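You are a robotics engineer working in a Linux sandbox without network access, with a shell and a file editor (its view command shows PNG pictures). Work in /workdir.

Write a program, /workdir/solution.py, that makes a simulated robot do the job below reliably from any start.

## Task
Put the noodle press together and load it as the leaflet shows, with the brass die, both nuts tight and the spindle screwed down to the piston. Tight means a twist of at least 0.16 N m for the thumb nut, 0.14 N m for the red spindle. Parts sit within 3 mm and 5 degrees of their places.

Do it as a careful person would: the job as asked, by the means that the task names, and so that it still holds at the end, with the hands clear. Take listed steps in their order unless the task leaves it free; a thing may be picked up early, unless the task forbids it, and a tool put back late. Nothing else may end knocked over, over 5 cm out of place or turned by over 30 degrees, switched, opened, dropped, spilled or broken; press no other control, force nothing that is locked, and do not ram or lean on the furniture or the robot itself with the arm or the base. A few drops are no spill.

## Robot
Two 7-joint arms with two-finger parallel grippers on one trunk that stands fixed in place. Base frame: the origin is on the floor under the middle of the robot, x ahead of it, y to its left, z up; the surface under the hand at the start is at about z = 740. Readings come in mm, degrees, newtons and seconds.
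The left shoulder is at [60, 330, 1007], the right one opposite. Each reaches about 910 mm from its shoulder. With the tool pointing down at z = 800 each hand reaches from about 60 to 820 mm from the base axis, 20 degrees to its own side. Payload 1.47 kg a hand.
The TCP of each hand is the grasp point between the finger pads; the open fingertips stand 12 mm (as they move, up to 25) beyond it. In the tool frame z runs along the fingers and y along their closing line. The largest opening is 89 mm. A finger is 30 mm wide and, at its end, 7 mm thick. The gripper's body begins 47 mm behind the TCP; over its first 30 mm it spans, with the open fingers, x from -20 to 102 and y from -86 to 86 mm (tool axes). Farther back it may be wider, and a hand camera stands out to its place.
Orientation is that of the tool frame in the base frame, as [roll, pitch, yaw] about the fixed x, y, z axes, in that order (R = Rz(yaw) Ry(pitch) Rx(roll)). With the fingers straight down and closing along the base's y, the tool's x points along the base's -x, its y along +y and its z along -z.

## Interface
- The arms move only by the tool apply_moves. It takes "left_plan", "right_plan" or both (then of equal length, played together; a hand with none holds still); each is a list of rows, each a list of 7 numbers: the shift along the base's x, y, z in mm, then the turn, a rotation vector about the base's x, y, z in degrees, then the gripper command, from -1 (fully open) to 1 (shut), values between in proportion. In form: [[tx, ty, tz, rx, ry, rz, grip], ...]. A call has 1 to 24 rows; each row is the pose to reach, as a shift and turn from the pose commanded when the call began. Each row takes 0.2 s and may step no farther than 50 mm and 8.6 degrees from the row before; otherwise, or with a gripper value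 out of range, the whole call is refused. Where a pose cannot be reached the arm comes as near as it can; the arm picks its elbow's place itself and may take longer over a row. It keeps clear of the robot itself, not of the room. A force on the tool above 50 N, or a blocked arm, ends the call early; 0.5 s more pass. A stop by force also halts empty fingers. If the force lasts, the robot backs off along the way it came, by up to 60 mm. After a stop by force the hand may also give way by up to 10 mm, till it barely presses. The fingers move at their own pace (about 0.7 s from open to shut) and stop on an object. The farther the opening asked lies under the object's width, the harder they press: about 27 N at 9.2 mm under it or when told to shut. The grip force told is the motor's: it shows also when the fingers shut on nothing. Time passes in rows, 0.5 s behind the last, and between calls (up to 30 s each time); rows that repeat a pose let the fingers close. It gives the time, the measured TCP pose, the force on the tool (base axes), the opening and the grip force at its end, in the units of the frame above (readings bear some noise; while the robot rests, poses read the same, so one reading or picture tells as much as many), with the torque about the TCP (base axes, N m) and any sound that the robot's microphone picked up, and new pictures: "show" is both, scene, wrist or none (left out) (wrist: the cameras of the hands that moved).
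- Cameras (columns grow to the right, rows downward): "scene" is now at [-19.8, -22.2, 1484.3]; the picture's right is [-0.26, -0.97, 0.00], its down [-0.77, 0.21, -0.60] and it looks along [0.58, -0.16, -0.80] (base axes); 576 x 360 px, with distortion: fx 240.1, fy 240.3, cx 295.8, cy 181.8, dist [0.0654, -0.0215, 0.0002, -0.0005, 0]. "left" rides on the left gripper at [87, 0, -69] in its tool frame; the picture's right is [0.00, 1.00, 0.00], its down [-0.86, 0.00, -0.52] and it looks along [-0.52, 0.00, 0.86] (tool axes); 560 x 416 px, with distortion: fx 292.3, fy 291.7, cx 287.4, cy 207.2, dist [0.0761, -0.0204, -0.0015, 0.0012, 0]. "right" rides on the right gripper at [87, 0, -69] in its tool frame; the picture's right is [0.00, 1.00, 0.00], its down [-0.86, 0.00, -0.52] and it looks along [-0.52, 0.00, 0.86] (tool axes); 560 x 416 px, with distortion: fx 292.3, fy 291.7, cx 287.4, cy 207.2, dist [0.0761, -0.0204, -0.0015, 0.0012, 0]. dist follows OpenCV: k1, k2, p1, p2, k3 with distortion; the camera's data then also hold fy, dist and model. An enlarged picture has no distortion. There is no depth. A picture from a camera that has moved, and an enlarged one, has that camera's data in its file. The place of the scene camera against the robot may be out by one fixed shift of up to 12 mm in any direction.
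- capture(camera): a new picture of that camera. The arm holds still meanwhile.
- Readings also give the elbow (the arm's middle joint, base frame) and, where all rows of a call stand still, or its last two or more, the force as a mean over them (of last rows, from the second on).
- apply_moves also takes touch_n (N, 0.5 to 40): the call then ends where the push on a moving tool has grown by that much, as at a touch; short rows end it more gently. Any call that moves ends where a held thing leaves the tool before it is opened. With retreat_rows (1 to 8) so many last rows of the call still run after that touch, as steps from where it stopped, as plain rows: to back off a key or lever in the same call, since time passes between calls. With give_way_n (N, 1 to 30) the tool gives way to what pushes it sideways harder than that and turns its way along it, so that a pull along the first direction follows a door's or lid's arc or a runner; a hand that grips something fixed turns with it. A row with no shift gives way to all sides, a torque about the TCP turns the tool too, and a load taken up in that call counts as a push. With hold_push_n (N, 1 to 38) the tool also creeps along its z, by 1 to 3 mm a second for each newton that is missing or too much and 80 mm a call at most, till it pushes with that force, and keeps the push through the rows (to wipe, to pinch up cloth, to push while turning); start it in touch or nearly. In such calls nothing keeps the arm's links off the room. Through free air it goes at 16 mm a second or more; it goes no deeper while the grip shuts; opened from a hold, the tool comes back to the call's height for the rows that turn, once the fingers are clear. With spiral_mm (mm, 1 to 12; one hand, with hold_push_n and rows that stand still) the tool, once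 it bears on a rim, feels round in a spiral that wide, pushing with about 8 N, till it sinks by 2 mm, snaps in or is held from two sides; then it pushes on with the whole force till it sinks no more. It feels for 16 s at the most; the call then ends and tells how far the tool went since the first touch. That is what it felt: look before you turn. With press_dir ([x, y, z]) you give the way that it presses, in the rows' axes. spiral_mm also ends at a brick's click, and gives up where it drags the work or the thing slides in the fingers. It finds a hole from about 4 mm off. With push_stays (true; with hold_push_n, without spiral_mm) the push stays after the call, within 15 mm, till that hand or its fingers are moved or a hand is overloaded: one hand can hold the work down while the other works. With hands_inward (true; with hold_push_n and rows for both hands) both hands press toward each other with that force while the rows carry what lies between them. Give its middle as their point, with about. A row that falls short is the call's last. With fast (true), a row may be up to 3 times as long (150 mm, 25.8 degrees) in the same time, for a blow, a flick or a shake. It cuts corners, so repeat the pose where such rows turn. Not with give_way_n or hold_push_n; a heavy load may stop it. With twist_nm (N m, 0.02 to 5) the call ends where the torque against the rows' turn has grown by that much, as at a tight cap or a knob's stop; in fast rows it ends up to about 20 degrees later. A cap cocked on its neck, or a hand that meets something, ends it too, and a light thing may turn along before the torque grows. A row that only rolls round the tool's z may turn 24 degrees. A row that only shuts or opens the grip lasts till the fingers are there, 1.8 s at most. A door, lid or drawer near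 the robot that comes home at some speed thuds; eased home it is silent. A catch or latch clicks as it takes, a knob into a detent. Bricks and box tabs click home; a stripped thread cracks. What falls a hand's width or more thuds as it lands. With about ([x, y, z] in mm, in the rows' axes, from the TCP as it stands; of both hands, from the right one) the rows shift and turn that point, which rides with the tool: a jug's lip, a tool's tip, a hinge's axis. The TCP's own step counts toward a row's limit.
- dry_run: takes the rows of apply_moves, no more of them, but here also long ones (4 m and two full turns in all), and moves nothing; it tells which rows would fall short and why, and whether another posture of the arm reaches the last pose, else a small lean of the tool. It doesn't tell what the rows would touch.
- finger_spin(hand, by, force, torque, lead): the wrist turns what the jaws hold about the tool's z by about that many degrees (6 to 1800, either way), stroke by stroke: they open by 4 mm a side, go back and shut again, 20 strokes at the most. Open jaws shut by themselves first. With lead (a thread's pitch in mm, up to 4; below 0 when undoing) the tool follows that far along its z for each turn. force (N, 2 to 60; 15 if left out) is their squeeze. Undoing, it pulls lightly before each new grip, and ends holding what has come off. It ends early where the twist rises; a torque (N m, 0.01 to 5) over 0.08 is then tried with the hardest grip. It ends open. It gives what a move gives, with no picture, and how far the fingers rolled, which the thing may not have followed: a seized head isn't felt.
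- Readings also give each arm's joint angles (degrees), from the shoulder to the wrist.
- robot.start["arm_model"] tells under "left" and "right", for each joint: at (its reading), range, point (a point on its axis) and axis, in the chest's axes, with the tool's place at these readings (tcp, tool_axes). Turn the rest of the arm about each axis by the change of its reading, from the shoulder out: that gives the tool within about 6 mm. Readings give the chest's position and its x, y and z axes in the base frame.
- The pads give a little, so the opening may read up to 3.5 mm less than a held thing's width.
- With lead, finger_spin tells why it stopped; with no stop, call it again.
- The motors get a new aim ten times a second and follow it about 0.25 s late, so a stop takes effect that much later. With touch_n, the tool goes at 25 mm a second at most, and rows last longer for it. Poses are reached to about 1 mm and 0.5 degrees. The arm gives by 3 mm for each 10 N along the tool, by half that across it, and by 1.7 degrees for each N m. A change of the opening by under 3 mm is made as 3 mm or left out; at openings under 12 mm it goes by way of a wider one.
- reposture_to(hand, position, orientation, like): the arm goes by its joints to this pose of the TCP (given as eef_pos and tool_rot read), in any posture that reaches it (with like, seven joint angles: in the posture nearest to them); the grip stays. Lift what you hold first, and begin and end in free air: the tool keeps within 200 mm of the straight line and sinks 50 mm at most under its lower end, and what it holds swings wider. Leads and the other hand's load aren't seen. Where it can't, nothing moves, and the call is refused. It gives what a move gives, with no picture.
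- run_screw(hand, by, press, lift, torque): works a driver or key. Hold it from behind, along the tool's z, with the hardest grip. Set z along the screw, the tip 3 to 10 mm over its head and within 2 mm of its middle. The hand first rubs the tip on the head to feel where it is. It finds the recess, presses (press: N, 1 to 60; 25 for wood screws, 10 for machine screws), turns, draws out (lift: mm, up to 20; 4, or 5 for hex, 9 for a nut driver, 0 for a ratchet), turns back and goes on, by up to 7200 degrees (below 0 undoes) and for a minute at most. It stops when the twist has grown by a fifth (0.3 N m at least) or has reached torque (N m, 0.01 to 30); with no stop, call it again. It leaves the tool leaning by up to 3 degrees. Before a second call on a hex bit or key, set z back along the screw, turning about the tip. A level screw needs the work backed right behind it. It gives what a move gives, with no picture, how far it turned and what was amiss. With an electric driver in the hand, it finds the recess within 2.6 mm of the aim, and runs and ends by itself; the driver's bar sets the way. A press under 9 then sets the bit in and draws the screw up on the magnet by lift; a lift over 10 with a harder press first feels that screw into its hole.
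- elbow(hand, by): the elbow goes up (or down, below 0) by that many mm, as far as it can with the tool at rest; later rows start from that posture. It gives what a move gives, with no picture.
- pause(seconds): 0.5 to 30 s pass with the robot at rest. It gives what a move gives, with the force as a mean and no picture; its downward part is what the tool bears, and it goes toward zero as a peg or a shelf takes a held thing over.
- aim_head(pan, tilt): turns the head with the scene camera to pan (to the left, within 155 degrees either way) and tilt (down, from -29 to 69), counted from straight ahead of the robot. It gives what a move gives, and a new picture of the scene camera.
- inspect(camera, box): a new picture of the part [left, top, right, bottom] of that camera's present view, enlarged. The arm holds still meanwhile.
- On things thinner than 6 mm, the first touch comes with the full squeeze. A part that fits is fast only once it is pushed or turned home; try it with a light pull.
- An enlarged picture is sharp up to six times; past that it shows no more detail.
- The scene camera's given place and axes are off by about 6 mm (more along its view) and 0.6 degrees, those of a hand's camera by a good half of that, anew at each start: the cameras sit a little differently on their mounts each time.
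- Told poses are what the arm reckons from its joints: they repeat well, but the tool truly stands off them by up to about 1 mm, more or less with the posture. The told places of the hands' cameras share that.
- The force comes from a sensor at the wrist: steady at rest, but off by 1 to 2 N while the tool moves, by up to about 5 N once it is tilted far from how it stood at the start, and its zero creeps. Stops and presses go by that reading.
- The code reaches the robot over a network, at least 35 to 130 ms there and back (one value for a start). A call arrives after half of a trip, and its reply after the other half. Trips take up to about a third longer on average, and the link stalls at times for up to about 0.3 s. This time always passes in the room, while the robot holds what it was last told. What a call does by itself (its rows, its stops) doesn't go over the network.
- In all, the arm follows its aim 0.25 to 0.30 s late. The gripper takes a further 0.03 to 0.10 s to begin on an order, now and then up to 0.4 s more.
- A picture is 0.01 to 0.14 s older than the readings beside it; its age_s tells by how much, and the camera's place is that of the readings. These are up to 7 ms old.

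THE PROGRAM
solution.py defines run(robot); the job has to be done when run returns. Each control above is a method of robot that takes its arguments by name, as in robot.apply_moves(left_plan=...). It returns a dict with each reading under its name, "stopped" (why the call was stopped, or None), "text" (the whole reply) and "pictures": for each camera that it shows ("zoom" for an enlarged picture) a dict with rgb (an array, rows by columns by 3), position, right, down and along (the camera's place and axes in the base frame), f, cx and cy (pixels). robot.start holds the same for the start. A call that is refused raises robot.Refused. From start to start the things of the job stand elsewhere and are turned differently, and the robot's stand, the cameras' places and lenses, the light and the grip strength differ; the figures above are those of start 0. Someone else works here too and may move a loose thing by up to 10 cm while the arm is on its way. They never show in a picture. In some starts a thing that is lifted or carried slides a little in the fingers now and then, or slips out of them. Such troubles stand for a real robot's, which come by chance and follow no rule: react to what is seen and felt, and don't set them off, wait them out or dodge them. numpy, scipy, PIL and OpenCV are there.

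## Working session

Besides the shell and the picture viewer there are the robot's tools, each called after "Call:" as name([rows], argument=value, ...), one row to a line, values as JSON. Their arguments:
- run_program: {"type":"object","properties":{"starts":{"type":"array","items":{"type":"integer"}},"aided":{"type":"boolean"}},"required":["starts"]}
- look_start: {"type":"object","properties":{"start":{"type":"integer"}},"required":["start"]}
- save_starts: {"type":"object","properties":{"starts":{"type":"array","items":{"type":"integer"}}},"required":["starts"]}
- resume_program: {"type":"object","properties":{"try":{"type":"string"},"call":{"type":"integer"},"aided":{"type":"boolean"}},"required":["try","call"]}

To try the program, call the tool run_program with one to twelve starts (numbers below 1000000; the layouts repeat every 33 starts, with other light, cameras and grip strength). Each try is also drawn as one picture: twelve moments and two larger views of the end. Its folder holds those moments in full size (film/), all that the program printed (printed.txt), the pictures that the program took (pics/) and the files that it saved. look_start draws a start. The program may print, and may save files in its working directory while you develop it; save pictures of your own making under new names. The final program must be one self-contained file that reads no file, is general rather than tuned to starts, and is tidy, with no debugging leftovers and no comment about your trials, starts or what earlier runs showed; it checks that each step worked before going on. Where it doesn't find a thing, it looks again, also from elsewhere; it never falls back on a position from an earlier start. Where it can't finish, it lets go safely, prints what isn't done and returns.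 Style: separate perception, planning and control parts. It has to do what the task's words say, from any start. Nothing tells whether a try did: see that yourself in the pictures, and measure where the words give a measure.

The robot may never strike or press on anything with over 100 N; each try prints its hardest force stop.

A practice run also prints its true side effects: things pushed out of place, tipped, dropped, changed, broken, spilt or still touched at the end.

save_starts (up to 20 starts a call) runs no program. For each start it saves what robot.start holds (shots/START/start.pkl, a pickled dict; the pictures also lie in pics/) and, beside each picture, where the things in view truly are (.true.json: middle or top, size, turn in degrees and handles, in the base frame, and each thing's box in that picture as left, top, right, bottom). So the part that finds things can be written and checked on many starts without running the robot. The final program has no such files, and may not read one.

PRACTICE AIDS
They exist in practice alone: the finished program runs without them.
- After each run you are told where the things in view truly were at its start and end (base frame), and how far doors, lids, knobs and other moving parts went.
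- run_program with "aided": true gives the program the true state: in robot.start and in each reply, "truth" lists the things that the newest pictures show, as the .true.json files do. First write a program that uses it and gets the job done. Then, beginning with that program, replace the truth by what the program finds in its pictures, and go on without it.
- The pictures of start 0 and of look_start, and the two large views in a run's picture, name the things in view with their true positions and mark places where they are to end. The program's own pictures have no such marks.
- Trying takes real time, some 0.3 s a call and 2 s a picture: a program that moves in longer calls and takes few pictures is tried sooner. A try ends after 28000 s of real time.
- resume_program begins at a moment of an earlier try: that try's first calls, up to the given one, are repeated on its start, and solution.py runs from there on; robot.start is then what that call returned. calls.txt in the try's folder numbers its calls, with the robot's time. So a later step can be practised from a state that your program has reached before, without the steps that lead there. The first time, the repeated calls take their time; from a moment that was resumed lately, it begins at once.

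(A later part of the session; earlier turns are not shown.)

```bash
cd /workdir && sed -n 1,290p src/5_job.py
```

```text
# ======================================================================================
# The job
# ======================================================================================

PARKED = {"left": (430, 400, 1230, 0, 0, 0), "right": (430, -300, 1230, 0, 0, 0)}
LIFT = 40.0

# A step of the leaflet: the part, what it sits on and where, how far above that it is set down, the heights above
# that at which it enters something, the last stretch over which it is a snug fit, and its thread.
Step = collections.namedtuple("Step", "shape base place fall narrows snug thread", defaults=(0.0, None))
Thread = collections.namedtuple("Thread", "pitch torque")
STEPS = [
    Step(DISH, STAND, (0, 0, 24.5), 0, (4,)),
    Step(CRADLE, STAND, (0, 0, 76), 0, (139, 112)),
    Step(DIE, CRADLE, (0, 0, 8), 0, (8,)),
    Step(BARREL, DIE, (0, 0, 12.7), 0, (7,)),
    Step(DOUGH, BARREL, (0, 0, 0), 32, (38,)),
    Step(PISTON, BARREL, (0, 0, 53), 0, (17,), snug=13),
    Step(BAR, STAND, (0, 0, 188), 0, (27,)),
    Step(NUT, STAND, (POST_X, 0, 202), 9, (4,), thread=Thread(1.5, 0.28)),
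    Step(NUT, STAND, (-POST_X, 0, 202), 9, (4,), thread=Thread(1.5, 0.28)),
    Step(SPINDLE, BAR, (0, 0, -4), 17, (4,), thread=Thread(4.0, 0.28)),
]


class Job:
    def __init__(self, robot):
        self.rig = Rig(robot)
        self.hands = self.rig.hands
        self.scene = None
        self.press = []  # the stand and the parts that are known to sit in it
        self.pending = None  # the part that has been set in but isn't checked yet
        self.last_seen = None  # where a part that has gone missing was last known to be
        self.doubted = []  # things that a look from above didn't confirm
        self.failed_puts = 0

    @property
    def stand(self):
        return self.press[0]

    def others(self, thing):
        return [other for other in self.scene.things if other is not thing]

    # --- getting about ---

    def go(self, hand, tool, opening=None):
        if opening is not None:
            hand.asked = opening
        width = hand.opening if hand.load is not None else max(hand.opening, hand.asked)
        other = self.hands[other_side(hand.side)]
        hand.travel(plan_route(self.scene, hand.side, hand.tool, tool, width, hand.load, other.balls))

    def park(self, *hands):
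        for hand in hands:
            parked = tool_of(hand.side, PARKED[hand.side])
            if hand.misses(parked, 20, 10):
                self.go(hand, parked)

    def take_turn(self, side):
        """The hand of a side, with the other one out of its way."""
        self.park(self.hands[other_side(side)])
        return self.hands[side]

    def unfold(self):
        """Brings both arms from any start into their easy posture, clear of the head's view."""
        for hand in sorted(self.hands.values(), key=lambda hand: hand.side == "left"):
            here = stance_of(hand.side, hand.tool)
            wound = hand.joints[6] * (1 if hand.side == "left" else -1)
            here[5] += 360 * round((wound - here[5]) / 360)
            above = np.array([here[0], max(here[1], PARKED["right"][1]), max(here[2], 1130), *here[3:]])
            hand.travel([here, above, np.array(PARKED[hand.side], float)])

    # --- getting to know the room ---

    def survey(self):
        self.unfold()
        self.rig.aim_head()
        wide = self.rig.head_picture()
        self.scene = Scene(*find_room(wide))
        stands = search(wide, STAND, *WORK_AREA, self.scene.things, slack=6)
        if not stands:
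            raise Trouble("the stand isn't in sight")
        self.press = stands[:1]
        self.stand.frame[2, 3] = TABLE_Z
        self.scene.things.append(self.stand)
        for side in sorted(SIDES, key=lambda side: -length(self.stand.centre - SHOULDERS[side])):
            if not any(self.calibrate_hand(self.take_turn(side)) for _ in range(3)):
                print(f"the {side} camera sees the stand poorly")
        self.park(*self.hands.values())
        close = self.rig.head_close()
        self.calibrate_head(close)
        close.camera, wide.camera = close.camera @ self.rig.head_error, wide.camera @ self.rig.head_error
        table, leaflets = find_room(wide)
        self.scene = Scene(table, leaflets + self.press)
        self.scene.things += find_missing(close, self.scene)
        show(close, self.scene.things, "head")

    def calibrate_head(self, view):
        """Finds how the head's camera truly sits from where it sees the stand."""
        place = self.stand.frame[:2, 3]
        seen = Scan(view, STAND, place - 50, place + 50).candidates(0, 1)[0]
        rough = inverse(view.camera) @ shifted(view.camera, self.stand.frame[:3, 3] - seen.frame[:3, 3])
        results = []
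        for ahead in (-12, 0, 12):
            first = rough @ pose(ahead * unit(carry(inverse(view.camera), self.stand.centre)))
            error, stand = calibrate([View(view.rgb, view.camera @ first, view.f, *view.centre)], [self.stand.frame],
                                     (0.5, 0.5, 0.1), (6, 6, 7, 0.4, 0.4, 0.4))
            results.append((stand.score, first @ error))
        self.rig.head_error = max(results, key=lambda result: result[0])[1]
        trace("head", self.rig.head_error[:3, 3], rotation_vector(self.rig.head_error[:3, :3]), [round(r[0], 2) for r in results])

    def calibrate_hand(self, hand):
        """Finds how the hand's camera truly sits, and where the stand is, from several views; tells whether they agree."""
        tools = varied(*viewpoints(self.scene, hand.side, self.stand.centre - 25 * Z, (290, 370, 470, 590)), 4)
        views, hiders = [], []
        for tool in sorted(tools, key=lambda tool: -stance_of(hand.side, tool)[5]):
            self.go(hand, tool, FULL_OPENING)
            views.append(hand.picture(self.stand.skin, 25))
            hiders.append(hand.fingers)
        place = self.stand.centre[:2]
        guesses = [Scan(view, STAND, place - 130, place + 130).candidates(0, 1)[0].frame for view in views]
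        error, stand = calibrate(views, guesses, (8, 8, 2), (3.5, 3.5, 6, 0.35, 0.35, 0.35), hiders)
        hand.camera_error = hand.camera_error @ error
        trace("calibrated", hand.side, hand.camera_error[:3, 3], rotation_vector(hand.camera_error[:3, :3]), stand.score, stand.frame[:3, 3], bearing(stand.frame[:3, 0]))
        self.stand.frame = stand.frame
        return stand.score > 0.42

    def loose(self, shape):
        return [thing for thing in self.scene.of(shape) if thing not in self.press]

    def is_doubted(self, thing):
        return any(other.shape is thing.shape and length(other.centre - thing.centre) < 15 for other in self.doubted)

    def forget(self, thing):
        """Counts a thing as missing, so that it is looked for anew."""
        self.scene.things.remove(thing)
        self.last_seen = thing.centre

    def look_from_elsewhere(self, target, distances, used=()):
        """Brings a hand to where its camera looks at a point, from another direction than the eyes used; gives that hand."""
        options = []
        for side in SIDES:
            for tool, cost in zip(*viewpoints(self.scene, side, target, distances)):
                apart = min((angle_between(carry(tool, CAMERA_AT[:3, 3]) - target, eye - target) for eye in used), default=0)
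                options.append((cost - min(apart, 50) / 10, side, tool))
        for _, side, tool in sorted(options, key=lambda option: option[0])[:5]:
            with contextlib.suppress(Trouble):
                self.go(self.take_turn(side), tool, FULL_OPENING)
                return self.hands[side]
        return None

    def lookouts(self):
        """Goes from one view of the table to the next: near the last trace, from the head, then all over.

        Each gives a picture, the rectangle to search in it, the camera's way to enlarge, and the fingers in view.
        """
        near = self.stand.centre if self.last_seen is None else self.last_seen
        places = [carry(self.stand.frame, (x, y, 0))[:2] for x, y in ((0, 130), (0, -130), (170, 0), (-170, 0))]
        places += list(itertools.product((380, 600, 800), range(-480, 600, 260)))
        places.sort(key=lambda place: length(place - near[:2]))
        for place in ([] if self.last_seen is None else [near[:2]]) + [None] + places:
            if place is None:
                self.park(*self.hands.values())
                yield self.rig.head_close(), WORK_AREA, self.rig.head_picture, None
            elif self.scene.on_table(np.array([[*place, TABLE_Z]])):
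                hand = self.look_from_elsewhere(np.append(place, TABLE_Z), (330, 420, 520))
                if hand:
                    yield hand.picture(), (np.subtract(place, 220), np.add(place, 220)), hand.picture, hand.fingers

    def find(self, shape):
        """Makes sure that a loose thing of a shape is known, and looks for one that has just gone missing."""
        if self.loose(shape) and self.last_seen is None:
            return
        for count, (view, area, enlarge, fingers) in enumerate(self.lookouts()):
            show(view, [], "search")
            for suspect in suspects(view, shape, area, self.scene, fingers, 3):
                close, place = enlarge(suspect.skin, 25), suspect.centre[:2]
                found = search(close, shape, place - 25, place + 25, self.scene.things, shape.tilts, 1, fingers, slack=1.5)[:1]
                trace("   suspect", suspect.centre, suspect.score, suspect.rank, [(round(lean(t.frame)), round(t.score, 2), round(t.rank, 2), round(t.colour, 2)) for t in found])
                show(close, found, "suspect")
                if found and found[0].score > (0.6 if self.is_doubted(found[0]) else 0.5 if count < 7 else 0.4):
                    self.scene.things += found
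                    self.last_seen = None
                    return
            if count > 0 and self.loose(shape):
                self.last_seen = None
                return
        raise Trouble(f"the {shape.name} is nowhere to be seen", final=True)

    # --- taking ---

    def look_for(self, hand, thing):
        """Measures a loose thing from above; tells whether it is in sight."""
        shape, place, others = thing.shape, thing.centre[:2], self.others(thing)
        view = hand.picture(thing.skin, 20)
        if thing.lies_on_table:
            found = search(view, shape, place - 20, place + 20, others, shape.tilts, 1, hand.fingers)
        else:
            found = [best_fit([view], shape, [thing.frame], (3, 3, 3, 5, 5, 4), hider(others, hand.fingers))]
        trace("look", thing.shape.name, [(t.centre - thing.centre, round(t.score, 2), round(getattr(t, "rank", 0), 2), round(getattr(t, "colour", 0), 2), round(lean(t.frame), 1)) for t in found])
        show(view, found[:1], "look")
        if not found or found[0].score < 0.45:
            view = hand.picture()
            wider = search(view, shape, place - 130, place + 130, others, shape.tilts, 3, hand.fingers)
            trace("look wider", thing.shape.name, [(t.centre - thing.centre, round(t.score, 2), round(t.rank, 2), round(t.colour, 2), round(lean(t.frame), 1)) for t in wider])
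            show(view, wider[:1], "look")
            found = [each for each in wider[:1] if length(each.centre - thing.centre) > 12 and each.score > 0.45] or found
        if found:
            thing.frame = nearest_twin(shape, found[0].frame, thing.frame)
        return bool(found)

    def pick(self, thing, way, rise):
        """Takes a thing with the hand and grip of a plan, and lifts it."""
        hand, grip = self.take_turn(way.side), way.grip
        planned = thing.frame = way.frames[0]
        self.go(hand, backed(thing.frame @ grip.frame, HOVER), roomy_opening(grip.width))
        found_again = self.is_doubted(thing)
        if not self.look_for(hand, thing) and not found_again:
            self.forget(thing)
            self.doubted.append(thing)
            raise Trouble(f"the {thing.shape.name} isn't where it was seen")
        if thing.shape is SPINDLE:
            thing.frame = rolled_like(thing.frame, planned)
        change = inverse(planned) @ thing.frame
        if length(change[:3, 3]) > 12 or length(rotation_vector(change[:3, :3])) > 15:
            raise Trouble(f"the {thing.shape.name} lies differently than seen before")
        self.doubted = [other for other in self.doubted if not found_again or other.shape is not thing.shape]
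        hand.close_on(thing.shape, thing.frame @ grip.frame, grip.width)
        hand.load, self.failed_puts = Thing(thing.shape, inverse(hand.tool) @ thing.frame), 0
        self.scene.things.remove(thing)
        hand.straight(shifted(hand.tool, Z * rise), 10, rest=1)
        if self.measure_load(hand) > 12 or grip_depth(hand.load, hand.opening) < 4.5:
            self.lay_down(hand)
            raise Trouble(f"the {thing.shape.name} slid in the fingers and is taken anew")
        return hand

    def measure_load(self, hand, among=()):
        """Sees how the load sits in the fingers, and gives how far it has slid; among: things that may hide a part of it."""
        held = hand.held
        if held.shape is DOUGH:
            held.shape = model_dough(hand.opening / 39.4)
        view, hidden_by = hand.picture(held.skin, 16), hider(among, hand.fingers)
        seen = fit_held(view, held, hand.tool, hidden_by)
        show(view, [seen], "load", hidden_by)
        trace("load", hand.tool[:3, :3].T @ (seen.centre - held.centre), hand.tool[:3, :3].T @ rotation_vector(seen.frame[:3, :3] @ held.frame[:3, :3].T), round(seen.score, 2), 'depth', grip_depth(Thing(seen.shape, inverse(hand.tool) @ seen.frame), hand.opening))
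        if seen.score < 0.35:
            raise Trouble(f"the {held.shape.name} isn't seen in the {hand.side} hand")
        hand.load.frame = inverse(hand.tool) @ seen.frame
        return max(length(seen.centre - held.centre), angle_between(seen.frame[:3, 2], held.frame[:3, 2]))

    def present_holds(self, hand, frame, rise, **wishes):
        """The holds at a frame with the grip that a hand has on its load."""
        return Holds(self.scene, hand.load.shape, frame, rise, grips=[Grip(inverse(hand.load.frame), hand.opening, 0, None)], **wishes)

    def lay_down(self, hand, spot=None):
        """Sets the load on the table, at a given frame or wherever that is easiest."""
        shape = hand.load.shape
        spots = [spot] if spot is not None else [each for tilt in shape.tilts for each in free_spots(self.scene, shape, tilt, (), 5, hand.held.centre)]
        ways = [self.present_holds(hand, frame, LIFT).best(hand.side, 0) for frame in spots]
        ways = [(cost + length(frame[:3, 3] - hand.held.centre) / 60 + 3 * (abs(lean(frame) - shape.tilts[0]) > 10), frame) for cost, frame in ways]
        cost, frame = min(ways, key=lambda way: way[0], default=(np.inf, None))
        if not np.isfinite(cost):
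            raise Trouble(f"there is no place to lay the {shape.name} down")
        self.go(hand, shifted(frame, Z * LIFT) @ inverse(hand.load.frame))
        self.measure_load(hand)
        tool = frame @ inverse(hand.load.frame)
        hand.straight(shifted(tool, Z * 15))
        hand.feel_down(tool[2, 3])
        self.scene.things.append(Thing(shape, frame))
        hand.let_go()

    def hand_over(self, giver, plan):
        """Passes the load to the other hand."""
        taker, grip = self.hands[other_side(giver.side)], plan.put.grip
        self.go(giver, plan.meeting @ inverse(giver.load.frame))
        self.measure_load(giver)
        self.go(taker, backed(giver.held.frame @ plan.second, HOVER), roomy_opening(grip.width))
        view = taker.picture(giver.held.skin, 12)
        seen = fit_thing([view], giver.held, (1.5, 1.5, 1.5, 1, 1, 1), hider([], giver.fingers))
        show(view, [seen], "handover")
        trace("handover", seen.centre - giver.held.centre, seen.score)
        seen.frame = seen.frame @ plan.second @ inverse(grip.frame)
        taker.close_on(seen.shape, seen.frame @ grip.frame, grip.width)
        taker.load = Thing(seen.shape, inverse(taker.tool) @ seen.frame)
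        giver.let_go()
        self.park(giver)
        self.measure_load(taker)
        return taker
```

```bash
cd /workdir && sed -n 291,530p src/5_job.py
```

```text
    def fetch(self, step):
        """Gets a step's part into a hand that can put it."""
        for hand in self.hands.values():
            if hand.load is not None:
                self.measure_load(hand)
                if self.failed_puts < 2:
                    return hand
                self.lay_down(hand)
        self.find(step.shape)
        for _ in range(4):
            thing, plan, rise = self.choose(step)
            if isinstance(plan, Carry):
                return self.pick(thing, plan, rise)
            hand = self.pick(thing, plan.take, rise)
            if isinstance(plan, Handover):
                return self.hand_over(hand, plan)
            self.lay_down(hand, plan.take.frames[1])
        raise Trouble(f"the {step.shape.name} doesn't come to lie well")

    def choose(self, step):
        """The loose thing to take for a step, the plan for it, and how high it has to be lifted."""
        seat = self.seat_of(step, step.fall)
        for thing in sorted(self.loose(step.shape), key=lambda thing: length(thing.centre - seat[:3, 3]) + 10 * lean(thing.frame)):
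            rise = LIFT if thing.lies_on_table else max(LIFT, seat[2, 3] + self.rise_for(step) - thing.frame[2, 3])
            plan = plan_fetch(self.scene, Holds(self.scene, thing.shape, thing.frame, rise, [thing]),
                              Holds(self.scene, thing.shape, seat, self.rise_for(step), [thing], **self.wishes_for(step)))
            if plan:
                return thing, plan, rise
        self.forget(thing)
        raise Trouble(f"no hand can bring the {step.shape.name} to its place")

    # --- putting ---

    def seat_of(self, step, above=0.0):
        base = next(thing for thing in self.press if thing.shape is step.base)
        return pose(carry(base.frame, step.place) + Z * above, self.stand.frame[:3, :3])

    @staticmethod
    def rise_for(step):
        return max(step.narrows) + 15.0

    @staticmethod
    def wishes_for(step):
        return {"upright": 3.0 if step.shape is NUT else 1.0, "threaded": step.thread is not None}

    def measure_press(self, hand, riders=()):
        """Sees where the press stands, as the hand's camera has it from here."""
        parts = self.press + list(riders)
        view = hand.picture(np.vstack([thing.skin for thing in parts]), 10)
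        hidden_by = hider(parts + ([hand.held] if hand.load else []), hand.fingers)

        def fit_from(start):
            move_together(parts, shifted(start, Z * (TABLE_Z - start[2, 3])))
            return fit_thing([view], self.stand, (2, 2, 0.7, 0, 0, 0.5), hidden_by, riders=parts[1:])
        known = self.stand.frame
        seen = fit_from(known)
        trace("press", seen.frame[:3, 3] - known[:3, 3], wrap(bearing(seen.frame[:3, 0]) - bearing(known[:3, 0])), round(seen.score, 2))
        if seen.score < 0.36:
            view = hand.picture()
            guesses = Scan(view, STAND, known[:2, 3] - 130, known[:2, 3] + 130).candidates(0, 2)
            others = [fit_from(nearest_twin(STAND, fit_thing([view], guess, (5, 5, 0, 0, 0, 2), reach=14.0).frame, known)) for guess in guesses]
            trace("press wider", [(t.frame[:3, 3] - known[:3, 3], t.score) for t in others])
            seen = max([seen] + [other for other in others if other.score > max(seen.score + 0.08, 0.38)], key=lambda thing: thing.score)
        move_together(parts, seen.frame)
        show(view, parts, "press", hidden_by)
        if length(seen.frame[:3, 3] - known[:3, 3]) > 10 or angle_between(seen.frame[:3, 0], known[:3, 0]) > 5:
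            raise Trouble("the press stands elsewhere than before")

    def put(self, hand, step):
        """Sets the load into its place in the press, or onto its thread, and lets go."""
        rise = self.rise_for(step)
        for extra in (0, 4, 8) if step.shape is DOUGH else (0,):
            cost, goal = self.present_holds(hand, self.seat_of(step, step.fall + extra), rise, **self.wishes_for(step)).best(hand.side, 0)
            if np.isfinite(cost):
                step = step._replace(fall=step.fall + extra, narrows=[narrow - extra for narrow in step.narrows])
                break
        else:
            self.failed_puts = 2
            raise Trouble(f"the {step.shape.name} can't be put as it sits in the fingers")

        def aim(above):
            return nearest_twin(step.shape, self.seat_of(step, step.fall + above), goal) @ inverse(hand.load.frame)
        aside = 0.0 if step.shape.period != 180 else step.shape.skin[:, 1].max() + 12
        towards_arm = goal[:3, 1] * np.sign(goal[:3, 1] @ (SHOULDERS[hand.side] - goal[:3, 3]))
        self.go(hand, shifted(aim(rise), aside * towards_arm))
        if self.measure_load(hand) > 8:
            raise Trouble(f"the {step.shape.name} has slid in the fingers")
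        self.measure_press(hand)
        self.failed_puts += 1
        hand.straight(aim(rise - 3))
        hand.straight(aim(rise - 7))
        try:
            self.insert(hand, step)
        except Trouble:
            if hand.is_holding():
                hand.draw_out(aim(rise)[2, 3])
            raise
        self.pending = Thing(step.shape, hand.held.frame if step.thread else self.seat_of(step))
        self.scene.things.append(self.pending)
        hand.let_go()

    def insert(self, hand, step):
        """Lowers the load into the press by feel, and sees that it is down and hasn't just crept up in the fingers."""
        near_enough = 2.5 if step.snug else min(4.5, 0.55 * min(step.narrows))

        def height():
            return hand.held.frame[2, 3] - self.seat_of(step, step.fall)[2, 3]
        hand.tare()
        for attempt in range(3):
            if attempt == 1 + bool(step.snug):
                hand.spiral_in()
                self.measure_load(hand, self.press)
            hand.lower(hand.tool[2, 3] - height(), step.narrows, step.snug)
            self.measure_load(hand, self.press)
            trace("inserted", height())
            if lean(hand.held.frame) > (15 if step.shape is DOUGH else 5):
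                raise Trouble(f"the {step.shape.name} has caught on one side")
            if height() <= near_enough:
                break
        else:
            raise Trouble(f"the {step.shape.name} doesn't go in; it stays {height():.0f} mm too high")
        if step.thread:
            centre = hand.held.centre
            hand.start_thread(centre, free_turn(self.scene, hand.side, hand.tool, centre, hand.opening), step.thread)

    def tighten(self, thing, step):
        """Screws a part that sits on its thread down until it is tight."""
        travel = thing.frame[2, 3] - self.seat_of(step)[2, 3]
        plan = plan_strokes(Holds(self.scene, step.shape, rolled_like(self.seat_of(step), thing.frame), max(travel, 1), [thing]))
        trace("strokes", plan.side, plan.grip.family, plan.angle, round(plan.cost, 1), "travel", travel)
        hand, thing.frame = self.take_turn(plan.side), shifted(plan.frame, Z * travel)
        self.go(hand, backed(thing.frame @ plan.grip.frame, HOVER), roomy_opening(plan.grip.width))
        self.measure_press(hand, [thing])
        view = hand.picture(thing.skin, 15)
        seen = best_fit([view], step.shape, [thing.frame], (1.5, 1.5, 3, 0, 0, 10 if step.shape.period else 0), hider(self.press, hand.fingers))
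        trace("on thread", seen.centre - thing.centre, seen.score)
        show(view, [seen], "thread")
        if seen.score < 0.35:
            self.give_up_pending(None)
        thing.frame = nearest_twin(step.shape, seen.frame, thing.frame)
        hand.close_on(step.shape, thing.frame @ plan.grip.frame, plan.grip.width)
        try:
            torque = hand.screw(thing, self.seat_of(step)[2, 3], plan.angle, step.thread)
        finally:
            hand.let_go()
        print(f"the {step.shape.name} is tight at {torque:.2f} N m")
        thing.frame = rolled_like(self.seat_of(step), thing.frame)

    def confirm(self, thing, step):
        """Checks by sight that a part sits in its place; in doubt, it looks from elsewhere too."""
        hand, eyes = min(self.hands.values(), key=lambda hand: length(hand.tool[:3, 3] - thing.centre)), []
        for _ in range(3):
            self.measure_press(hand, [thing])
            view, hidden_by = hand.picture(thing.skin, 15), hider(self.press, hand.fingers)
            seen = best_fit([view], thing.shape, [thing.frame], (2, 2, 2.5, 2, 2, 10 if thing.shape is SPINDLE else 1), hidden_by)
            miss = seen.centre - thing.centre
            trace("placed", step.shape.name, self.stand.frame[:3, :3].T @ miss, lean(seen.frame), seen.score)
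            show(view, [seen], "placed", hidden_by)
            if seen.score > 0.35 and np.abs(miss).max() < 3.0 and lean(seen.frame) < 4.5:
                thing.frame = shifted(thing.frame, miss * (0.5, 0.5, 0))
                return
            eyes.append(view.eye)
            hand = len(eyes) < 3 and self.look_from_elsewhere(thing.centre, (190, 260, 340), eyes)
            if not hand:
                break
        self.give_up_pending(seen if seen.score > 0.45 else None)

    def give_up_pending(self, seen):
        """Counts the part that was set in as loose again: where it is seen, or else as missing."""
        thing, self.pending = self.pending, None
        if seen:
            thing.frame = seen.frame
        else:
            self.forget(thing)
        raise Trouble(f"the {thing.shape.name} doesn't sit in its place")

    # --- the course of the job ---

    def install(self, step):
        if self.pending is None:
            self.put(self.fetch(step), step)
        if step.thread:
            self.tighten(self.pending, step)
        self.confirm(self.pending, step)
        self.press.append(self.pending)
        self.pending = None

    def recover(self, step):
        """After a setback: finds out what the hands still hold, and draws the empty ones back."""
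        for hand in self.hands.values():
            if hand.load is not None and not hand.is_holding():
                trace("lost", hand.load.shape.name, "at", hand.held.centre)
                held, seat = hand.held, self.seat_of(step, step.fall if step.thread else 0)
                if length((held.frame - seat)[:2, 3]) < 10:
                    self.pending = Thing(step.shape, seat)
                    self.scene.things.append(self.pending)
                else:
                    self.last_seen = held.centre
                hand.let_go()
            elif hand.load is None and self.scene.hand_gap(hand.side, hand.tool[None], hand.opening)[0] < 8:
                hand.let_go()

    def complete(self):
        for step in STEPS[len(self.press) - 1:]:
            for setbacks in itertools.count():
                dump(self, len(self.press) - 1)
                try:
                    if setbacks:
                        self.recover(step)
                    self.install(step)
                    break
                except Trouble as trouble:
                    print(f"setback: {trouble}")
                    if trouble.final or setbacks >= 9:
                        raise

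    def withdraw(self):
        """Lays down what the hands may hold, and takes them clear of the work."""
        for hand in self.hands.values():
            if hand.load is not None:
                with contextlib.suppress(Trouble):
                    self.lay_down(hand)
            with contextlib.suppress(Trouble):
                self.park(hand)


def run(robot):
    job = Job(robot)
    try:
        job.survey()
        job.complete()
        print("the press is put together and loaded")
    except Trouble as trouble:
        print(f"stopped: {trouble}")
        print("not done: " + ", ".join(step.shape.name for step in STEPS[max(len(job.press) - 1, 0):]))
    job.withdraw()
```

Call:
run_program(starts=[5,6,9,10,11,12,13,14,15,16,17,18], aided=true)

```text
start 5: the program ran to its end; ended at 386 s after 213 calls; force stops 0; side effects: none; picture: runs/026_start5/film.png
truly, at the start (base frame, mm): noodle press stand middle [626.0, 206.0, 847.0], turned 108.0 degrees; noodle dish middle [408.0, 323.0, 759.0], turned 102.0 degrees; wooden cradle middle [525.0, 532.0, 748.0], turned 126.0 degrees; brass die middle [339.0, 419.0, 750.0], turned -11.0 degrees; steel barrel middle [436.0, 67.0, 775.0], turned -144.0 degrees; rice dough middle [417.0, -8.0, 766.0], turned 10.0 degrees; piston middle [461.0, 165.0, 757.0], turned 121.0 degrees; cross bar middle [838.0, 16.0, 749.0], turned -71.0 degrees; thumb nut middle [384.0, 194.0, 748.0], turned -34.0 degrees; thumb nut middle [607.0, 22.0, 748.0], turned 100.0 degrees; red spindle middle [682.0, -217.0, 756.0], turned -138.0 degrees; slotted steel die middle [340.0, 551.0, 750.0], turned -77.0 degrees; dough board middle [515.0, -178.0, 742.0], turned -77.0 degrees; spindle rest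 middle [686.0, -123.0, 755.0], turned -77.0 degrees; noodle press leaflet middle [822.0, 384.0, 873.0], turned -90.0 degrees
truly, at the end (base frame, mm): noodle press stand middle [626.0, 206.0, 847.0], turned 108.0 degrees; noodle dish middle [627.0, 206.0, 783.0], turned 14.0 degrees; wooden cradle middle [626.0, 206.0, 824.0], turned 108.0 degrees; brass die middle [627.0, 206.0, 834.0], turned -52.0 degrees; steel barrel middle [628.0, 207.0, 872.0], turned -126.0 degrees; piston middle [628.0, 206.0, 907.0], turned 125.0 degrees; cross bar middle [838.0, 16.0, 749.0], turned -71.0 degrees; thumb nut middle [384.0, 194.0, 748.0], turned -34.0 degrees; thumb nut middle [607.0, 22.0, 748.0], turned 100.0 degrees; red spindle middle [682.0, -217.0, 756.0], turned -138.0 degrees
setback: no hand can bring the cross bar to its place
setback: no hand can bring the cross bar to its place
setback: no hand can bring the cross bar to its place
setback: no hand can bring the cross bar to its place
setback: no hand can bring the cross bar to its place
setback: no hand can bring the cross bar to its place
setback: no hand can bring the cross bar to its place
setback: no hand can bring the cross bar to its place
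setback: no hand can bring the cross bar to its place
setback: no hand can bring the cross bar to its place
stopped: no hand can bring the cross bar to its place
not done: cross bar, thumb nut, thumb nut, spindle
real 776 cpu 101

start 6: the program ran to its end; ended at 1357 s after 736 calls; force stops 0; side effects: none; picture: runs/026_start6/film.png
truly, at the start (base frame, mm): noodle press stand middle [629.0, 20.0, 847.0], turned 155.0 degrees; noodle dish middle [435.0, -67.0, 759.0], turned -177.0 degrees; wooden cradle middle [630.0, 291.0, 748.0], turned -87.0 degrees; brass die middle [744.0, 197.0, 750.0], turned 28.0 degrees; steel barrel middle [546.0, -182.0, 775.0], turned 25.0 degrees; rice dough middle [431.0, -155.0, 766.0], turned 172.0 degrees; piston middle [709.0, -183.0, 757.0], turned -43.0 degrees; cross bar middle [546.0, -362.0, 749.0], turned -77.0 degrees; thumb nut middle [391.0, -260.0, 748.0], turned -119.0 degrees; thumb nut middle [804.0, -301.0, 748.0], turned 100.0 degrees; red spindle middle [704.0, -464.0, 756.0], turned -141.0 degrees; dough board middle [468.0, -380.0, 742.0], turned -93.0 degrees; slotted steel die middle [506.0, 369.0, 750.0], turned -93.0 degrees; spindle rest middle [649.0, -375.0, 755.0], turned -93.0 degrees
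truly, at the end (base frame, mm): noodle press stand middle [629.0, 21.0, 847.0], turned 155.0 degrees; noodle dish middle [631.0, 21.0, 783.0], turned -172.0 degrees; wooden cradle middle [630.0, 21.0, 824.0], turned -25.0 degrees; brass die middle [630.0, 21.0, 834.0], turned -12.0 degrees; steel barrel middle [630.0, 22.0, 872.0], turned 77.0 degrees; rice dough middle [631.0, 23.0, 863.0], turned -166.0 degrees; piston middle [630.0, 22.0, 907.0], turned -22.0 degrees; cross bar middle [630.0, 21.0, 936.0], turned -25.0 degrees; thumb nut middle [557.0, 54.0, 950.0], turned -93.0 degrees; thumb nut middle [702.0, -13.0, 950.0], turned 74.0 degrees; red spindle middle [630.0, 21.0, 957.0], turned -170.0 degrees
setback: the fingers met something on their way to the barrel
setback: the barrel lies differently than seen before
the thumb nut is tight at 0.37 N m
the thumb nut is tight at 0.28 N m
the spindle is tight at 0.28 N m
the press is put together and loaded
real 2946 cpu 123

start 9: the program ran to its end; ended at 794 s after 398 calls; force stops 0; side effects: none; picture: runs/026_start9/film.png
truly, at the start (base frame, mm): noodle press stand middle [680.0, 150.0, 847.0], turned 91.0 degrees; noodle dish middle [504.0, 202.0, 759.0], turned 75.0 degrees; wooden cradle middle [667.0, 371.0, 748.0], turned 145.0 degrees; brass die middle [472.0, 389.0, 750.0], turned 27.0 degrees; steel barrel middle [697.0, -315.0, 775.0], turned 154.0 degrees; rice dough middle [509.0, 10.0, 766.0], turned 79.0 degrees; piston middle [574.0, -317.0, 757.0], turned 134.0 degrees; cross bar middle [640.0, -146.0, 749.0], turned -94.0 degrees; thumb nut middle [886.0, -66.0, 748.0], turned -154.0 degrees; thumb nut middle [862.0, 95.0, 748.0], turned 2.0 degrees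; red spindle middle [713.0, -22.0, 756.0], turned 74.0 degrees; dough board middle [557.0, -206.0, 742.0], turned -87.0 degrees; spindle rest middle [736.0, -181.0, 755.0], turned -87.0 degrees
truly, at the end (base frame, mm): noodle press stand middle [683.0, 152.0, 847.0], turned 89.0 degrees; noodle dish middle [682.0, 151.0, 783.0], turned 16.0 degrees; wooden cradle middle [683.0, 152.0, 824.0], turned 89.0 degrees; brass die middle [684.0, 152.0, 834.0], turned -35.0 degrees; steel barrel middle [685.0, 152.0, 872.0], turned -145.0 degrees; rice dough middle [685.0, 151.0, 863.0], turned 106.0 degrees; piston middle [684.0, 152.0, 907.0], turned 104.0 degrees; cross bar middle [683.0, 151.0, 936.0], turned -91.0 degrees; thumb nut middle [684.0, 232.0, 950.0], turned -158.0 degrees; thumb nut middle [862.0, 95.0, 748.0], turned 2.0 degrees; red spindle middle [723.0, -21.0, 756.0], turned 22.0 degrees
setback: reposture_to was refused: it found no way there; nothing moved
setback: reposture_to was refused: it found no way there; nothing moved
the thumb nut is tight at 0.35 N m
setback: no hand can bring the thumb nut to its place
setback: no hand can bring the thumb nut to its place
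setback: no hand can bring the thumb nut to its place
setback: no hand can bring the thumb nut to its place
setback: no hand can bring the thumb nut to its place
setback: no hand can bring the thumb nut to its place
setback: no hand can bring the thumb nut to its place
setback: no hand can bring the thumb nut to its place
setback: no hand can bring the thumb nut to its place
setback: no hand can bring the thumb nut to its place
stopped: no hand can bring the thumb nut to its place
not done: thumb nut, spindle
real 1657 cpu 143

start 10: the program ran to its end; ended at 1333 s after 750 calls; force stops 0; side effects: none; picture: runs/026_start10/film.png
truly, at the start (base frame, mm): noodle press stand middle [672.0, 42.0, 847.0], turned -79.0 degrees; noodle dish middle [498.0, 27.0, 759.0], turned 60.0 degrees; wooden cradle middle [723.0, 346.0, 748.0], turned -80.0 degrees; brass die middle [584.0, 281.0, 750.0], turned 1.0 degrees; steel barrel middle [493.0, -193.0, 775.0], turned 2.0 degrees; rice dough middle [700.0, -469.0, 766.0], turned -19.0 degrees; piston middle [535.0, -472.0, 757.0], turned -82.0 degrees; cross bar middle [639.0, -231.0, 749.0], turned 28.0 degrees; thumb nut middle [510.0, -111.0, 748.0], turned 165.0 degrees; thumb nut middle [837.0, -316.0, 748.0], turned -10.0 degrees; red spindle middle [604.0, -343.0, 756.0], turned 111.0 degrees; dough board middle [527.0, -389.0, 742.0], turned -94.0 degrees; spindle rest middle [707.0, -387.0, 755.0], turned -94.0 degrees
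truly, at the end (base frame, mm): noodle press stand middle [672.0, 42.0, 847.0], turned -79.0 degrees; noodle dish middle [672.0, 40.0, 783.0], turned 40.0 degrees; wooden cradle middle [672.0, 42.0, 824.0], turned -79.0 degrees; brass die middle [673.0, 42.0, 834.0], turned 27.0 degrees; steel barrel middle [673.0, 42.0, 872.0], turned 13.0 degrees; piston middle [673.0, 42.0, 907.0], turned -102.0 degrees; cross bar middle [673.0, 42.0, 936.0], turned 101.0 degrees; thumb nut middle [657.0, 121.0, 950.0], turned 144.0 degrees; thumb nut middle [687.0, -37.0, 950.0], turned -37.0 degrees; red spindle middle [673.0, 42.0, 958.0], turned -93.0 degrees
the thumb nut is tight at 0.31 N m
the thumb nut is tight at 0.32 N m
the spindle is tight at 0.31 N m
the press is put together and loaded
real 2986 cpu 113

start 11: the program ran to its end; ended at 391 s after 219 calls; force stops 0; side effects: none; picture: runs/026_start11/film.png
truly, at the start (base frame, mm): noodle press stand middle [599.0, 22.0, 847.0], turned -7.0 degrees; noodle dish middle [452.0, 204.0, 759.0], turned -3.0 degrees; wooden cradle middle [544.0, 334.0, 748.0], turned 154.0 degrees; brass die middle [621.0, 177.0, 750.0], turned -157.0 degrees; steel barrel middle [435.0, -387.0, 775.0], turned 83.0 degrees; rice dough middle [504.0, -182.0, 766.0], turned 163.0 degrees; piston middle [356.0, -266.0, 757.0], turned -72.0 degrees; cross bar middle [800.0, -225.0, 749.0], turned -63.0 degrees; thumb nut middle [588.0, -164.0, 748.0], turned 80.0 degrees; thumb nut middle [421.0, -126.0, 748.0], turned 110.0 degrees; red spindle middle [667.0, -173.0, 756.0], turned -40.0 degrees; dough board middle [421.0, -283.0, 742.0], turned -98.0 degrees; spindle rest middle [601.0, -293.0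, 755.0], turned -98.0 degrees
truly, at the end (base frame, mm): noodle press stand middle [599.0, 22.0, 847.0], turned -7.0 degrees; noodle dish middle [600.0, 22.0, 783.0], turned 19.0 degrees; wooden cradle middle [599.0, 22.0, 824.0], turned 172.0 degrees; brass die middle [600.0, 21.0, 834.0], turned 166.0 degrees; steel barrel middle [600.0, 21.0, 872.0], turned 137.0 degrees; rice dough middle [599.0, 23.0, 863.0], turned 124.0 degrees; piston middle [601.0, 21.0, 907.0], turned -34.0 degrees; cross bar middle [771.0, -220.0, 749.0], turned -45.0 degrees; thumb nut middle [588.0, -164.0, 748.0], turned 80.0 degrees; thumb nut middle [421.0, -126.0, 748.0], turned 110.0 degrees; red spindle middle [629.0, -170.0, 756.0], turned -159.0 degrees
setback: there is no free way for the right hand
setback: there is no free way for the right hand
setback: there is no free way for the right hand
setback: there is no free way for the right hand
setback: there is no free way for the right hand
setback: there is no free way for the right hand
setback: there is no free way for the right hand
setback: there is no free way for the right hand
setback: there is no free way for the right hand
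setback: there is no free way for the right hand
stopped: there is no free way for the right hand
not done: cross bar, thumb nut, thumb nut, spindle
real 821 cpu 91

start 12: the program ran to its end; ended at 1395 s after 822 calls; force stops 0; side effects: none; picture: runs/026_start12/film.png
truly, at the start (base frame, mm): noodle press stand middle [679.0, 29.0, 847.0], turned -9.0 degrees; noodle dish middle [511.0, 214.0, 759.0], turned -16.0 degrees; wooden cradle middle [704.0, 352.0, 748.0], turned 93.0 degrees; brass die middle [758.0, 148.0, 750.0], turned 128.0 degrees; steel barrel middle [507.0, -33.0, 775.0], turned -171.0 degrees; rice dough middle [595.0, -389.0, 766.0], turned -150.0 degrees; piston middle [741.0, -270.0, 757.0], turned -180.0 degrees; cross bar middle [807.0, -172.0, 749.0], turned 8.0 degrees; thumb nut middle [613.0, -168.0, 748.0], turned 43.0 degrees; thumb nut middle [472.0, -263.0, 748.0], turned -132.0 degrees; red spindle middle [557.0, -142.0, 756.0], turned -65.0 degrees; slotted steel die middle [596.0, 363.0, 750.0], turned -97.0 degrees; dough board middle [513.0, -383.0, 742.0], turned -97.0 degrees; spindle rest middle [694.0, -389.0, 755.0], turned -97.0 degrees
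truly, at the end (base frame, mm): noodle press stand middle [679.0, 29.0, 847.0], turned -9.0 degrees; noodle dish middle [680.0, 29.0, 783.0], turned -10.0 degrees; wooden cradle middle [679.0, 29.0, 824.0], turned -9.0 degrees; brass die middle [679.0, 28.0, 834.0], turned 89.0 degrees; steel barrel middle [680.0, 29.0, 873.0], turned 151.0 degrees; piston middle [680.0, 29.0, 907.0], turned -174.0 degrees; cross bar middle [680.0, 29.0, 936.0], turned -9.0 degrees; thumb nut middle [600.0, 41.0, 950.0], turned 61.0 degrees; thumb nut middle [758.0, 17.0, 950.0], turned -113.0 degrees; red spindle middle [680.0, 29.0, 957.0], turned -98.0 degrees
setback: the brass die can't be put as it sits in the fingers
setback: the brass die can't be put as it sits in the fingers
setback: the brass die can't be put as it sits in the fingers
setback: the brass die can't be put as it sits in the fingers
setback: the brass die can't be put as it sits in the fingers
the thumb nut is tight at 0.35 N m
the thumb nut is tight at 0.39 N m
the spindle is tight at 0.46 N m
the press is put together and loaded
real 3034 cpu 126

start 13: the program ran to its end; ended at 1267 s after 690 calls; force stops 0; side effects: none; picture: runs/026_start13/film.png
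truly, at the start (base frame, mm): noodle press stand middle [438.0, -93.0, 847.0], turned -174.0 degrees; noodle dish middle [393.0, 152.0, 759.0], turned -166.0 degrees; wooden cradle middle [560.0, 273.0, 748.0], turned -88.0 degrees; brass die middle [547.0, 84.0, 750.0], turned 106.0 degrees; steel barrel middle [610.0, -290.0, 775.0], turned 140.0 degrees; rice dough middle [553.0, -419.0, 769.0], turned -173.0 degrees; piston middle [624.0, -77.0, 757.0], turned 21.0 degrees; cross bar middle [546.0, -532.0, 749.0], turned -179.0 degrees; thumb nut middle [688.0, -312.0, 748.0], turned -121.0 degrees; thumb nut middle [472.0, -196.0, 748.0], turned 117.0 degrees; red spindle middle [359.0, -295.0, 756.0], turned -154.0 degrees; dough board middle [509.0, -438.0, 742.0], turned -90.0 degrees; slotted steel die middle [343.0, 286.0, 750.0], turned -82.0 degrees; spindle rest middle [624.0, -418.0, 755.0], turned -82.0 degrees
truly, at the end (base frame, mm): noodle press stand middle [437.0, -93.0, 847.0], turned -174.0 degrees; noodle dish middle [438.0, -92.0, 783.0], turned -84.0 degrees; wooden cradle middle [437.0, -93.0, 824.0], turned 6.0 degrees; brass die middle [438.0, -93.0, 834.0], turned 98.0 degrees; steel barrel middle [438.0, -92.0, 872.0], turned -169.0 degrees; piston middle [438.0, -92.0, 907.0], turned 26.0 degrees; cross bar middle [438.0, -93.0, 936.0], turned -174.0 degrees; thumb nut middle [358.0, -102.0, 950.0], turned -166.0 degrees; thumb nut middle [517.0, -84.0, 950.0], turned -164.0 degrees; red spindle middle [438.0, -93.0, 957.0], turned -142.0 degrees
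setback: the fingers didn't close on the dish
setback: the dish lies differently than seen before
the thumb nut is tight at 0.28 N m
the thumb nut is tight at 0.29 N m
the spindle is tight at 0.66 N m
the press is put together and loaded
real 2860 cpu 123

start 14: the program ran to its end; ended at 449 s after 250 calls; force stops 0; side effects: none; picture: runs/026_start14/film.png
truly, at the start (base frame, mm): noodle press stand middle [584.0, -109.0, 847.0], turned -88.0 degrees; noodle dish middle [427.0, -159.0, 759.0], turned 72.0 degrees; wooden cradle middle [666.0, 180.0, 748.0], turned 109.0 degrees; brass die middle [511.0, 110.0, 750.0], turned -99.0 degrees; steel barrel middle [789.0, -314.0, 775.0], turned -128.0 degrees; rice dough middle [359.0, -518.0, 766.0], turned -14.0 degrees; piston middle [360.0, -427.0, 757.0], turned -107.0 degrees; cross bar middle [531.0, -316.0, 749.0], turned -174.0 degrees; thumb nut middle [723.0, -52.0, 748.0], turned 43.0 degrees; thumb nut middle [395.0, -251.0, 748.0], turned -87.0 degrees; red spindle middle [540.0, -529.0, 756.0], turned -134.0 degrees; dough board middle [435.0, -445.0, 742.0], turned -98.0 degrees; slotted steel die middle [533.0, 299.0, 750.0], turned -98.0 degrees
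truly, at the end (base frame, mm): noodle press stand middle [584.0, -109.0, 847.0], turned -88.0 degrees; noodle dish middle [583.0, -108.0, 783.0], turned 118.0 degrees; wooden cradle middle [583.0, -109.0, 824.0], turned 92.0 degrees; brass die middle [584.0, -109.0, 834.0], turned -101.0 degrees; steel barrel middle [584.0, -108.0, 872.0], turned -81.0 degrees; piston middle [585.0, -108.0, 908.0], turned -75.0 degrees; cross bar middle [585.0, -108.0, 936.0], turned -88.0 degrees; thumb nut middle [711.0, -69.0, 748.0], turned 58.0 degrees; thumb nut middle [395.0, -251.0, 748.0], turned -87.0 degrees; red spindle middle [540.0, -529.0, 756.0], turned -134.0 degrees
setback: the cradle slipped in the left hand
setback: there is no free way for the right hand
setback: there is no free way for the right hand
setback: there is no free way for the right hand
setback: there is no free way for the right hand
setback: there is no free way for the right hand
setback: there is no free way for the right hand
setback: there is no free way for the right hand
setback: there is no free way for the right hand
setback: there is no free way for the right hand
setback: there is no free way for the right hand
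stopped: there is no free way for the right hand
not done: thumb nut, thumb nut, spindle
real 864 cpu 97

start 15: the program ran to its end; ended at 1225 s after 638 calls; force stops 0; side effects: none; picture: runs/026_start15/film.png
truly, at the start (base frame, mm): noodle press stand middle [468.0, -105.0, 847.0], turned 19.0 degrees; noodle dish middle [421.0, 99.0, 759.0], turned -83.0 degrees; wooden cradle middle [630.0, 119.0, 748.0], turned -79.0 degrees; brass die middle [439.0, 209.0, 750.0], turned -97.0 degrees; steel barrel middle [445.0, -448.0, 775.0], turned -23.0 degrees; rice dough middle [272.0, -532.0, 766.0], turned -34.0 degrees; piston middle [330.0, -286.0, 757.0], turned 118.0 degrees; cross bar middle [635.0, -365.0, 749.0], turned -143.0 degrees; thumb nut middle [632.0, -120.0, 748.0], turned 74.0 degrees; thumb nut middle [621.0, -211.0, 748.0], turned -5.0 degrees; red spindle middle [512.0, -349.0, 756.0], turned 44.0 degrees; dough board middle [339.0, -458.0, 742.0], turned -102.0 degrees; spindle rest middle [518.0, -481.0, 755.0], turned -102.0 degrees; slotted steel die middle [491.0, 277.0, 750.0], turned -102.0 degrees; noodle press leaflet middle [802.0, -38.0, 873.0], turned -105.0 degrees
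truly, at the end (base frame, mm): noodle press stand middle [468.0, -105.0, 847.0], turned 19.0 degrees; noodle dish middle [469.0, -105.0, 783.0], turned -92.0 degrees; wooden cradle middle [468.0, -105.0, 824.0], turned 19.0 degrees; brass die middle [468.0, -105.0, 834.0], turned -94.0 degrees; steel barrel middle [468.0, -106.0, 872.0], turned 40.0 degrees; piston middle [469.0, -106.0, 907.0], turned 137.0 degrees; cross bar middle [468.0, -105.0, 936.0], turned -161.0 degrees; thumb nut middle [543.0, -79.0, 950.0], turned 30.0 degrees; thumb nut middle [392.0, -131.0, 950.0], turned -17.0 degrees; red spindle middle [468.0, -105.0, 957.0], turned -132.0 degrees
setback: the fingers didn't close on the thumb nut
setback: the thumb nut lies differently than seen before
the thumb nut is tight at 0.30 N m
the thumb nut is tight at 0.28 N m
setback: the spindle lies differently than seen before
setback: the fingers didn't close on the spindle
setback: the spindle lies differently than seen before
the spindle is tight at 0.48 N m
the press is put together and loaded
real 2647 cpu 120

start 16: the program ran to its end; ended at 1187 s after 644 calls; force stops 0; side effects: none; picture: runs/026_start16/film.png
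truly, at the start (base frame, mm): noodle press stand middle [534.0, 25.0, 847.0], turned -87.0 degrees; noodle dish middle [390.0, 79.0, 759.0], turned -179.0 degrees; wooden cradle middle [573.0, 310.0, 748.0], turned -58.0 degrees; brass die middle [414.0, 261.0, 750.0], turned -161.0 degrees; steel barrel middle [304.0, -274.0, 775.0], turned -42.0 degrees; rice dough middle [729.0, -327.0, 766.0], turned -129.0 degrees; piston middle [490.0, -390.0, 757.0], turned 149.0 degrees; cross bar middle [412.0, -147.0, 749.0], turned -93.0 degrees; thumb nut middle [492.0, -220.0, 748.0], turned 87.0 degrees; thumb nut middle [364.0, -36.0, 748.0], turned 20.0 degrees; red spindle middle [355.0, -424.0, 756.0], turned 99.0 degrees; dough board middle [401.0, -321.0, 742.0], turned -92.0 degrees; spindle rest middle [582.0, -314.0, 755.0], turned -92.0 degrees
truly, at the end (base frame, mm): noodle press stand middle [534.0, 25.0, 847.0], turned -87.0 degrees; noodle dish middle [534.0, 24.0, 783.0], turned 124.0 degrees; wooden cradle middle [535.0, 25.0, 824.0], turned -87.0 degrees; brass die middle [536.0, 25.0, 834.0], turned 172.0 degrees; steel barrel middle [537.0, 24.0, 872.0], turned -8.0 degrees; rice dough middle [537.0, 25.0, 863.0], turned -91.0 degrees; piston middle [537.0, 25.0, 907.0], turned -162.0 degrees; cross bar middle [534.0, 26.0, 936.0], turned -87.0 degrees; thumb nut middle [539.0, -55.0, 950.0], turned 101.0 degrees; thumb nut middle [530.0, 105.0, 950.0], turned 51.0 degrees; red spindle middle [534.0, 26.0, 957.0], turned -117.0 degrees
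setback: the fingers met something on their way to the cradle
setback: the cradle lies differently than seen before
the thumb nut is tight at 0.35 N m
the thumb nut is tight at 0.34 N m
the spindle is tight at 0.31 N m
the press is put together and loaded
real 2618 cpu 114

start 17: the program ran to its end; ended at 381 s after 212 calls; force stops 0; side effects: press dough broken; press dough is still touched; picture: runs/026_start17/film.png
truly, at the start (base frame, mm): noodle press stand middle [606.0, 147.0, 847.0], turned -86.0 degrees; noodle dish middle [564.0, 319.0, 759.0], turned -88.0 degrees; wooden cradle middle [719.0, 437.0, 748.0], turned 58.0 degrees; brass die middle [511.0, 415.0, 750.0], turned -85.0 degrees; steel barrel middle [590.0, -50.0, 775.0], turned -133.0 degrees; rice dough middle [645.0, -318.0, 766.0], turned 89.0 degrees; piston middle [738.0, 124.0, 757.0], turned 46.0 degrees; cross bar middle [671.0, -82.0, 749.0], turned 85.0 degrees; thumb nut middle [770.0, -63.0, 748.0], turned 80.0 degrees; thumb nut middle [504.0, 93.0, 748.0], turned -55.0 degrees; red spindle middle [557.0, -265.0, 759.0], turned 63.0 degrees; dough board middle [587.0, -241.0, 742.0], turned -88.0 degrees; slotted steel die middle [558.0, 509.0, 750.0], turned -88.0 degrees
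truly, at the end (base frame, mm): noodle press stand middle [606.0, 147.0, 847.0], turned -86.0 degrees; noodle dish middle [606.0, 146.0, 783.0], turned -172.0 degrees; wooden cradle middle [606.0, 146.0, 824.0], turned -86.0 degrees; brass die middle [607.0, 146.0, 834.0], turned -122.0 degrees; steel barrel middle [607.0, 146.0, 872.0], turned -141.0 degrees; rice dough middle [428.0, -300.0, 1210.0], turned 38.0 degrees; piston middle [738.0, 124.0, 757.0], turned 46.0 degrees; cross bar middle [671.0, -82.0, 749.0], turned 85.0 degrees; thumb nut middle [770.0, -63.0, 748.0], turned 80.0 degrees; thumb nut middle [504.0, 93.0, 748.0], turned -55.0 degrees; red spindle middle [557.0, -265.0, 759.0], turned 63.0 degrees
setback: the fingers didn't close on the brass die
setback: the brass die lies differently than seen before
setback: the dough has caught on one side
setback: the dough has caught on one side
setback: there is no place to lay the dough down
setback: there is no place to lay the dough down
setback: there is no place to lay the dough down
setback: there is no place to lay the dough down
setback: there is no place to lay the dough down
setback: there is no place to lay the dough down
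setback: there is no place to lay the dough down
setback: there is no place to lay the dough down
stopped: there is no place to lay the dough down
not done: dough, piston, cross bar, thumb nut, thumb nut, spindle
real 791 cpu 75

start 18: the program ran to its end; ended at 1160 s after 646 calls; force stops 0; side effects: none; picture: runs/026_start18/film.png
truly, at the start (base frame, mm): noodle press stand middle [574.0, -74.0, 847.0], turned 82.0 degrees; noodle dish middle [518.0, 123.0, 759.0], turned -80.0 degrees; wooden cradle middle [721.0, 149.0, 748.0], turned 101.0 degrees; brass die middle [528.0, 244.0, 750.0], turned -127.0 degrees; steel barrel middle [517.0, -285.0, 775.0], turned 44.0 degrees; rice dough middle [683.0, -163.0, 766.0], turned 78.0 degrees; piston middle [708.0, -288.0, 757.0], turned -178.0 degrees; cross bar middle [582.0, -380.0, 749.0], turned 87.0 degrees; thumb nut middle [698.0, -55.0, 748.0], turned 131.0 degrees; thumb nut middle [426.0, -219.0, 748.0], turned -66.0 degrees; red spindle middle [546.0, -550.0, 756.0], turned -62.0 degrees; steamer lid middle [616.0, 629.0, 766.0], turned -96.0 degrees; slotted steel die middle [554.0, 326.0, 750.0], turned -96.0 degrees; dough board middle [481.0, -420.0, 742.0], turned -96.0 degrees; pandan rice cake middle [565.0, 792.0, 753.0], turned -96.0 degrees
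truly, at the end (base frame, mm): noodle press stand middle [574.0, -74.0, 847.0], turned 82.0 degrees; noodle dish middle [573.0, -75.0, 783.0], turned -129.0 degrees; wooden cradle middle [574.0, -75.0, 824.0], turned 83.0 degrees; brass die middle [574.0, -74.0, 834.0], turned -179.0 degrees; steel barrel middle [574.0, -74.0, 872.0], turned 78.0 degrees; piston middle [575.0, -74.0, 907.0], turned -156.0 degrees; cross bar middle [575.0, -74.0, 936.0], turned -98.0 degrees; thumb nut middle [585.0, 5.0, 950.0], turned 16.0 degrees; thumb nut middle [563.0, -154.0, 950.0], turned -63.0 degrees; red spindle middle [575.0, -74.0, 957.0], turned -128.0 degrees
setback: the barrel lies differently than seen before
setback: the cross bar has caught on one side
setback: there is no free way for the right hand
the thumb nut is tight at 0.33 N m
the thumb nut is tight at 0.31 N m
the spindle is tight at 0.51 N m
the press is put together and loaded
real 2603 cpu 119
```

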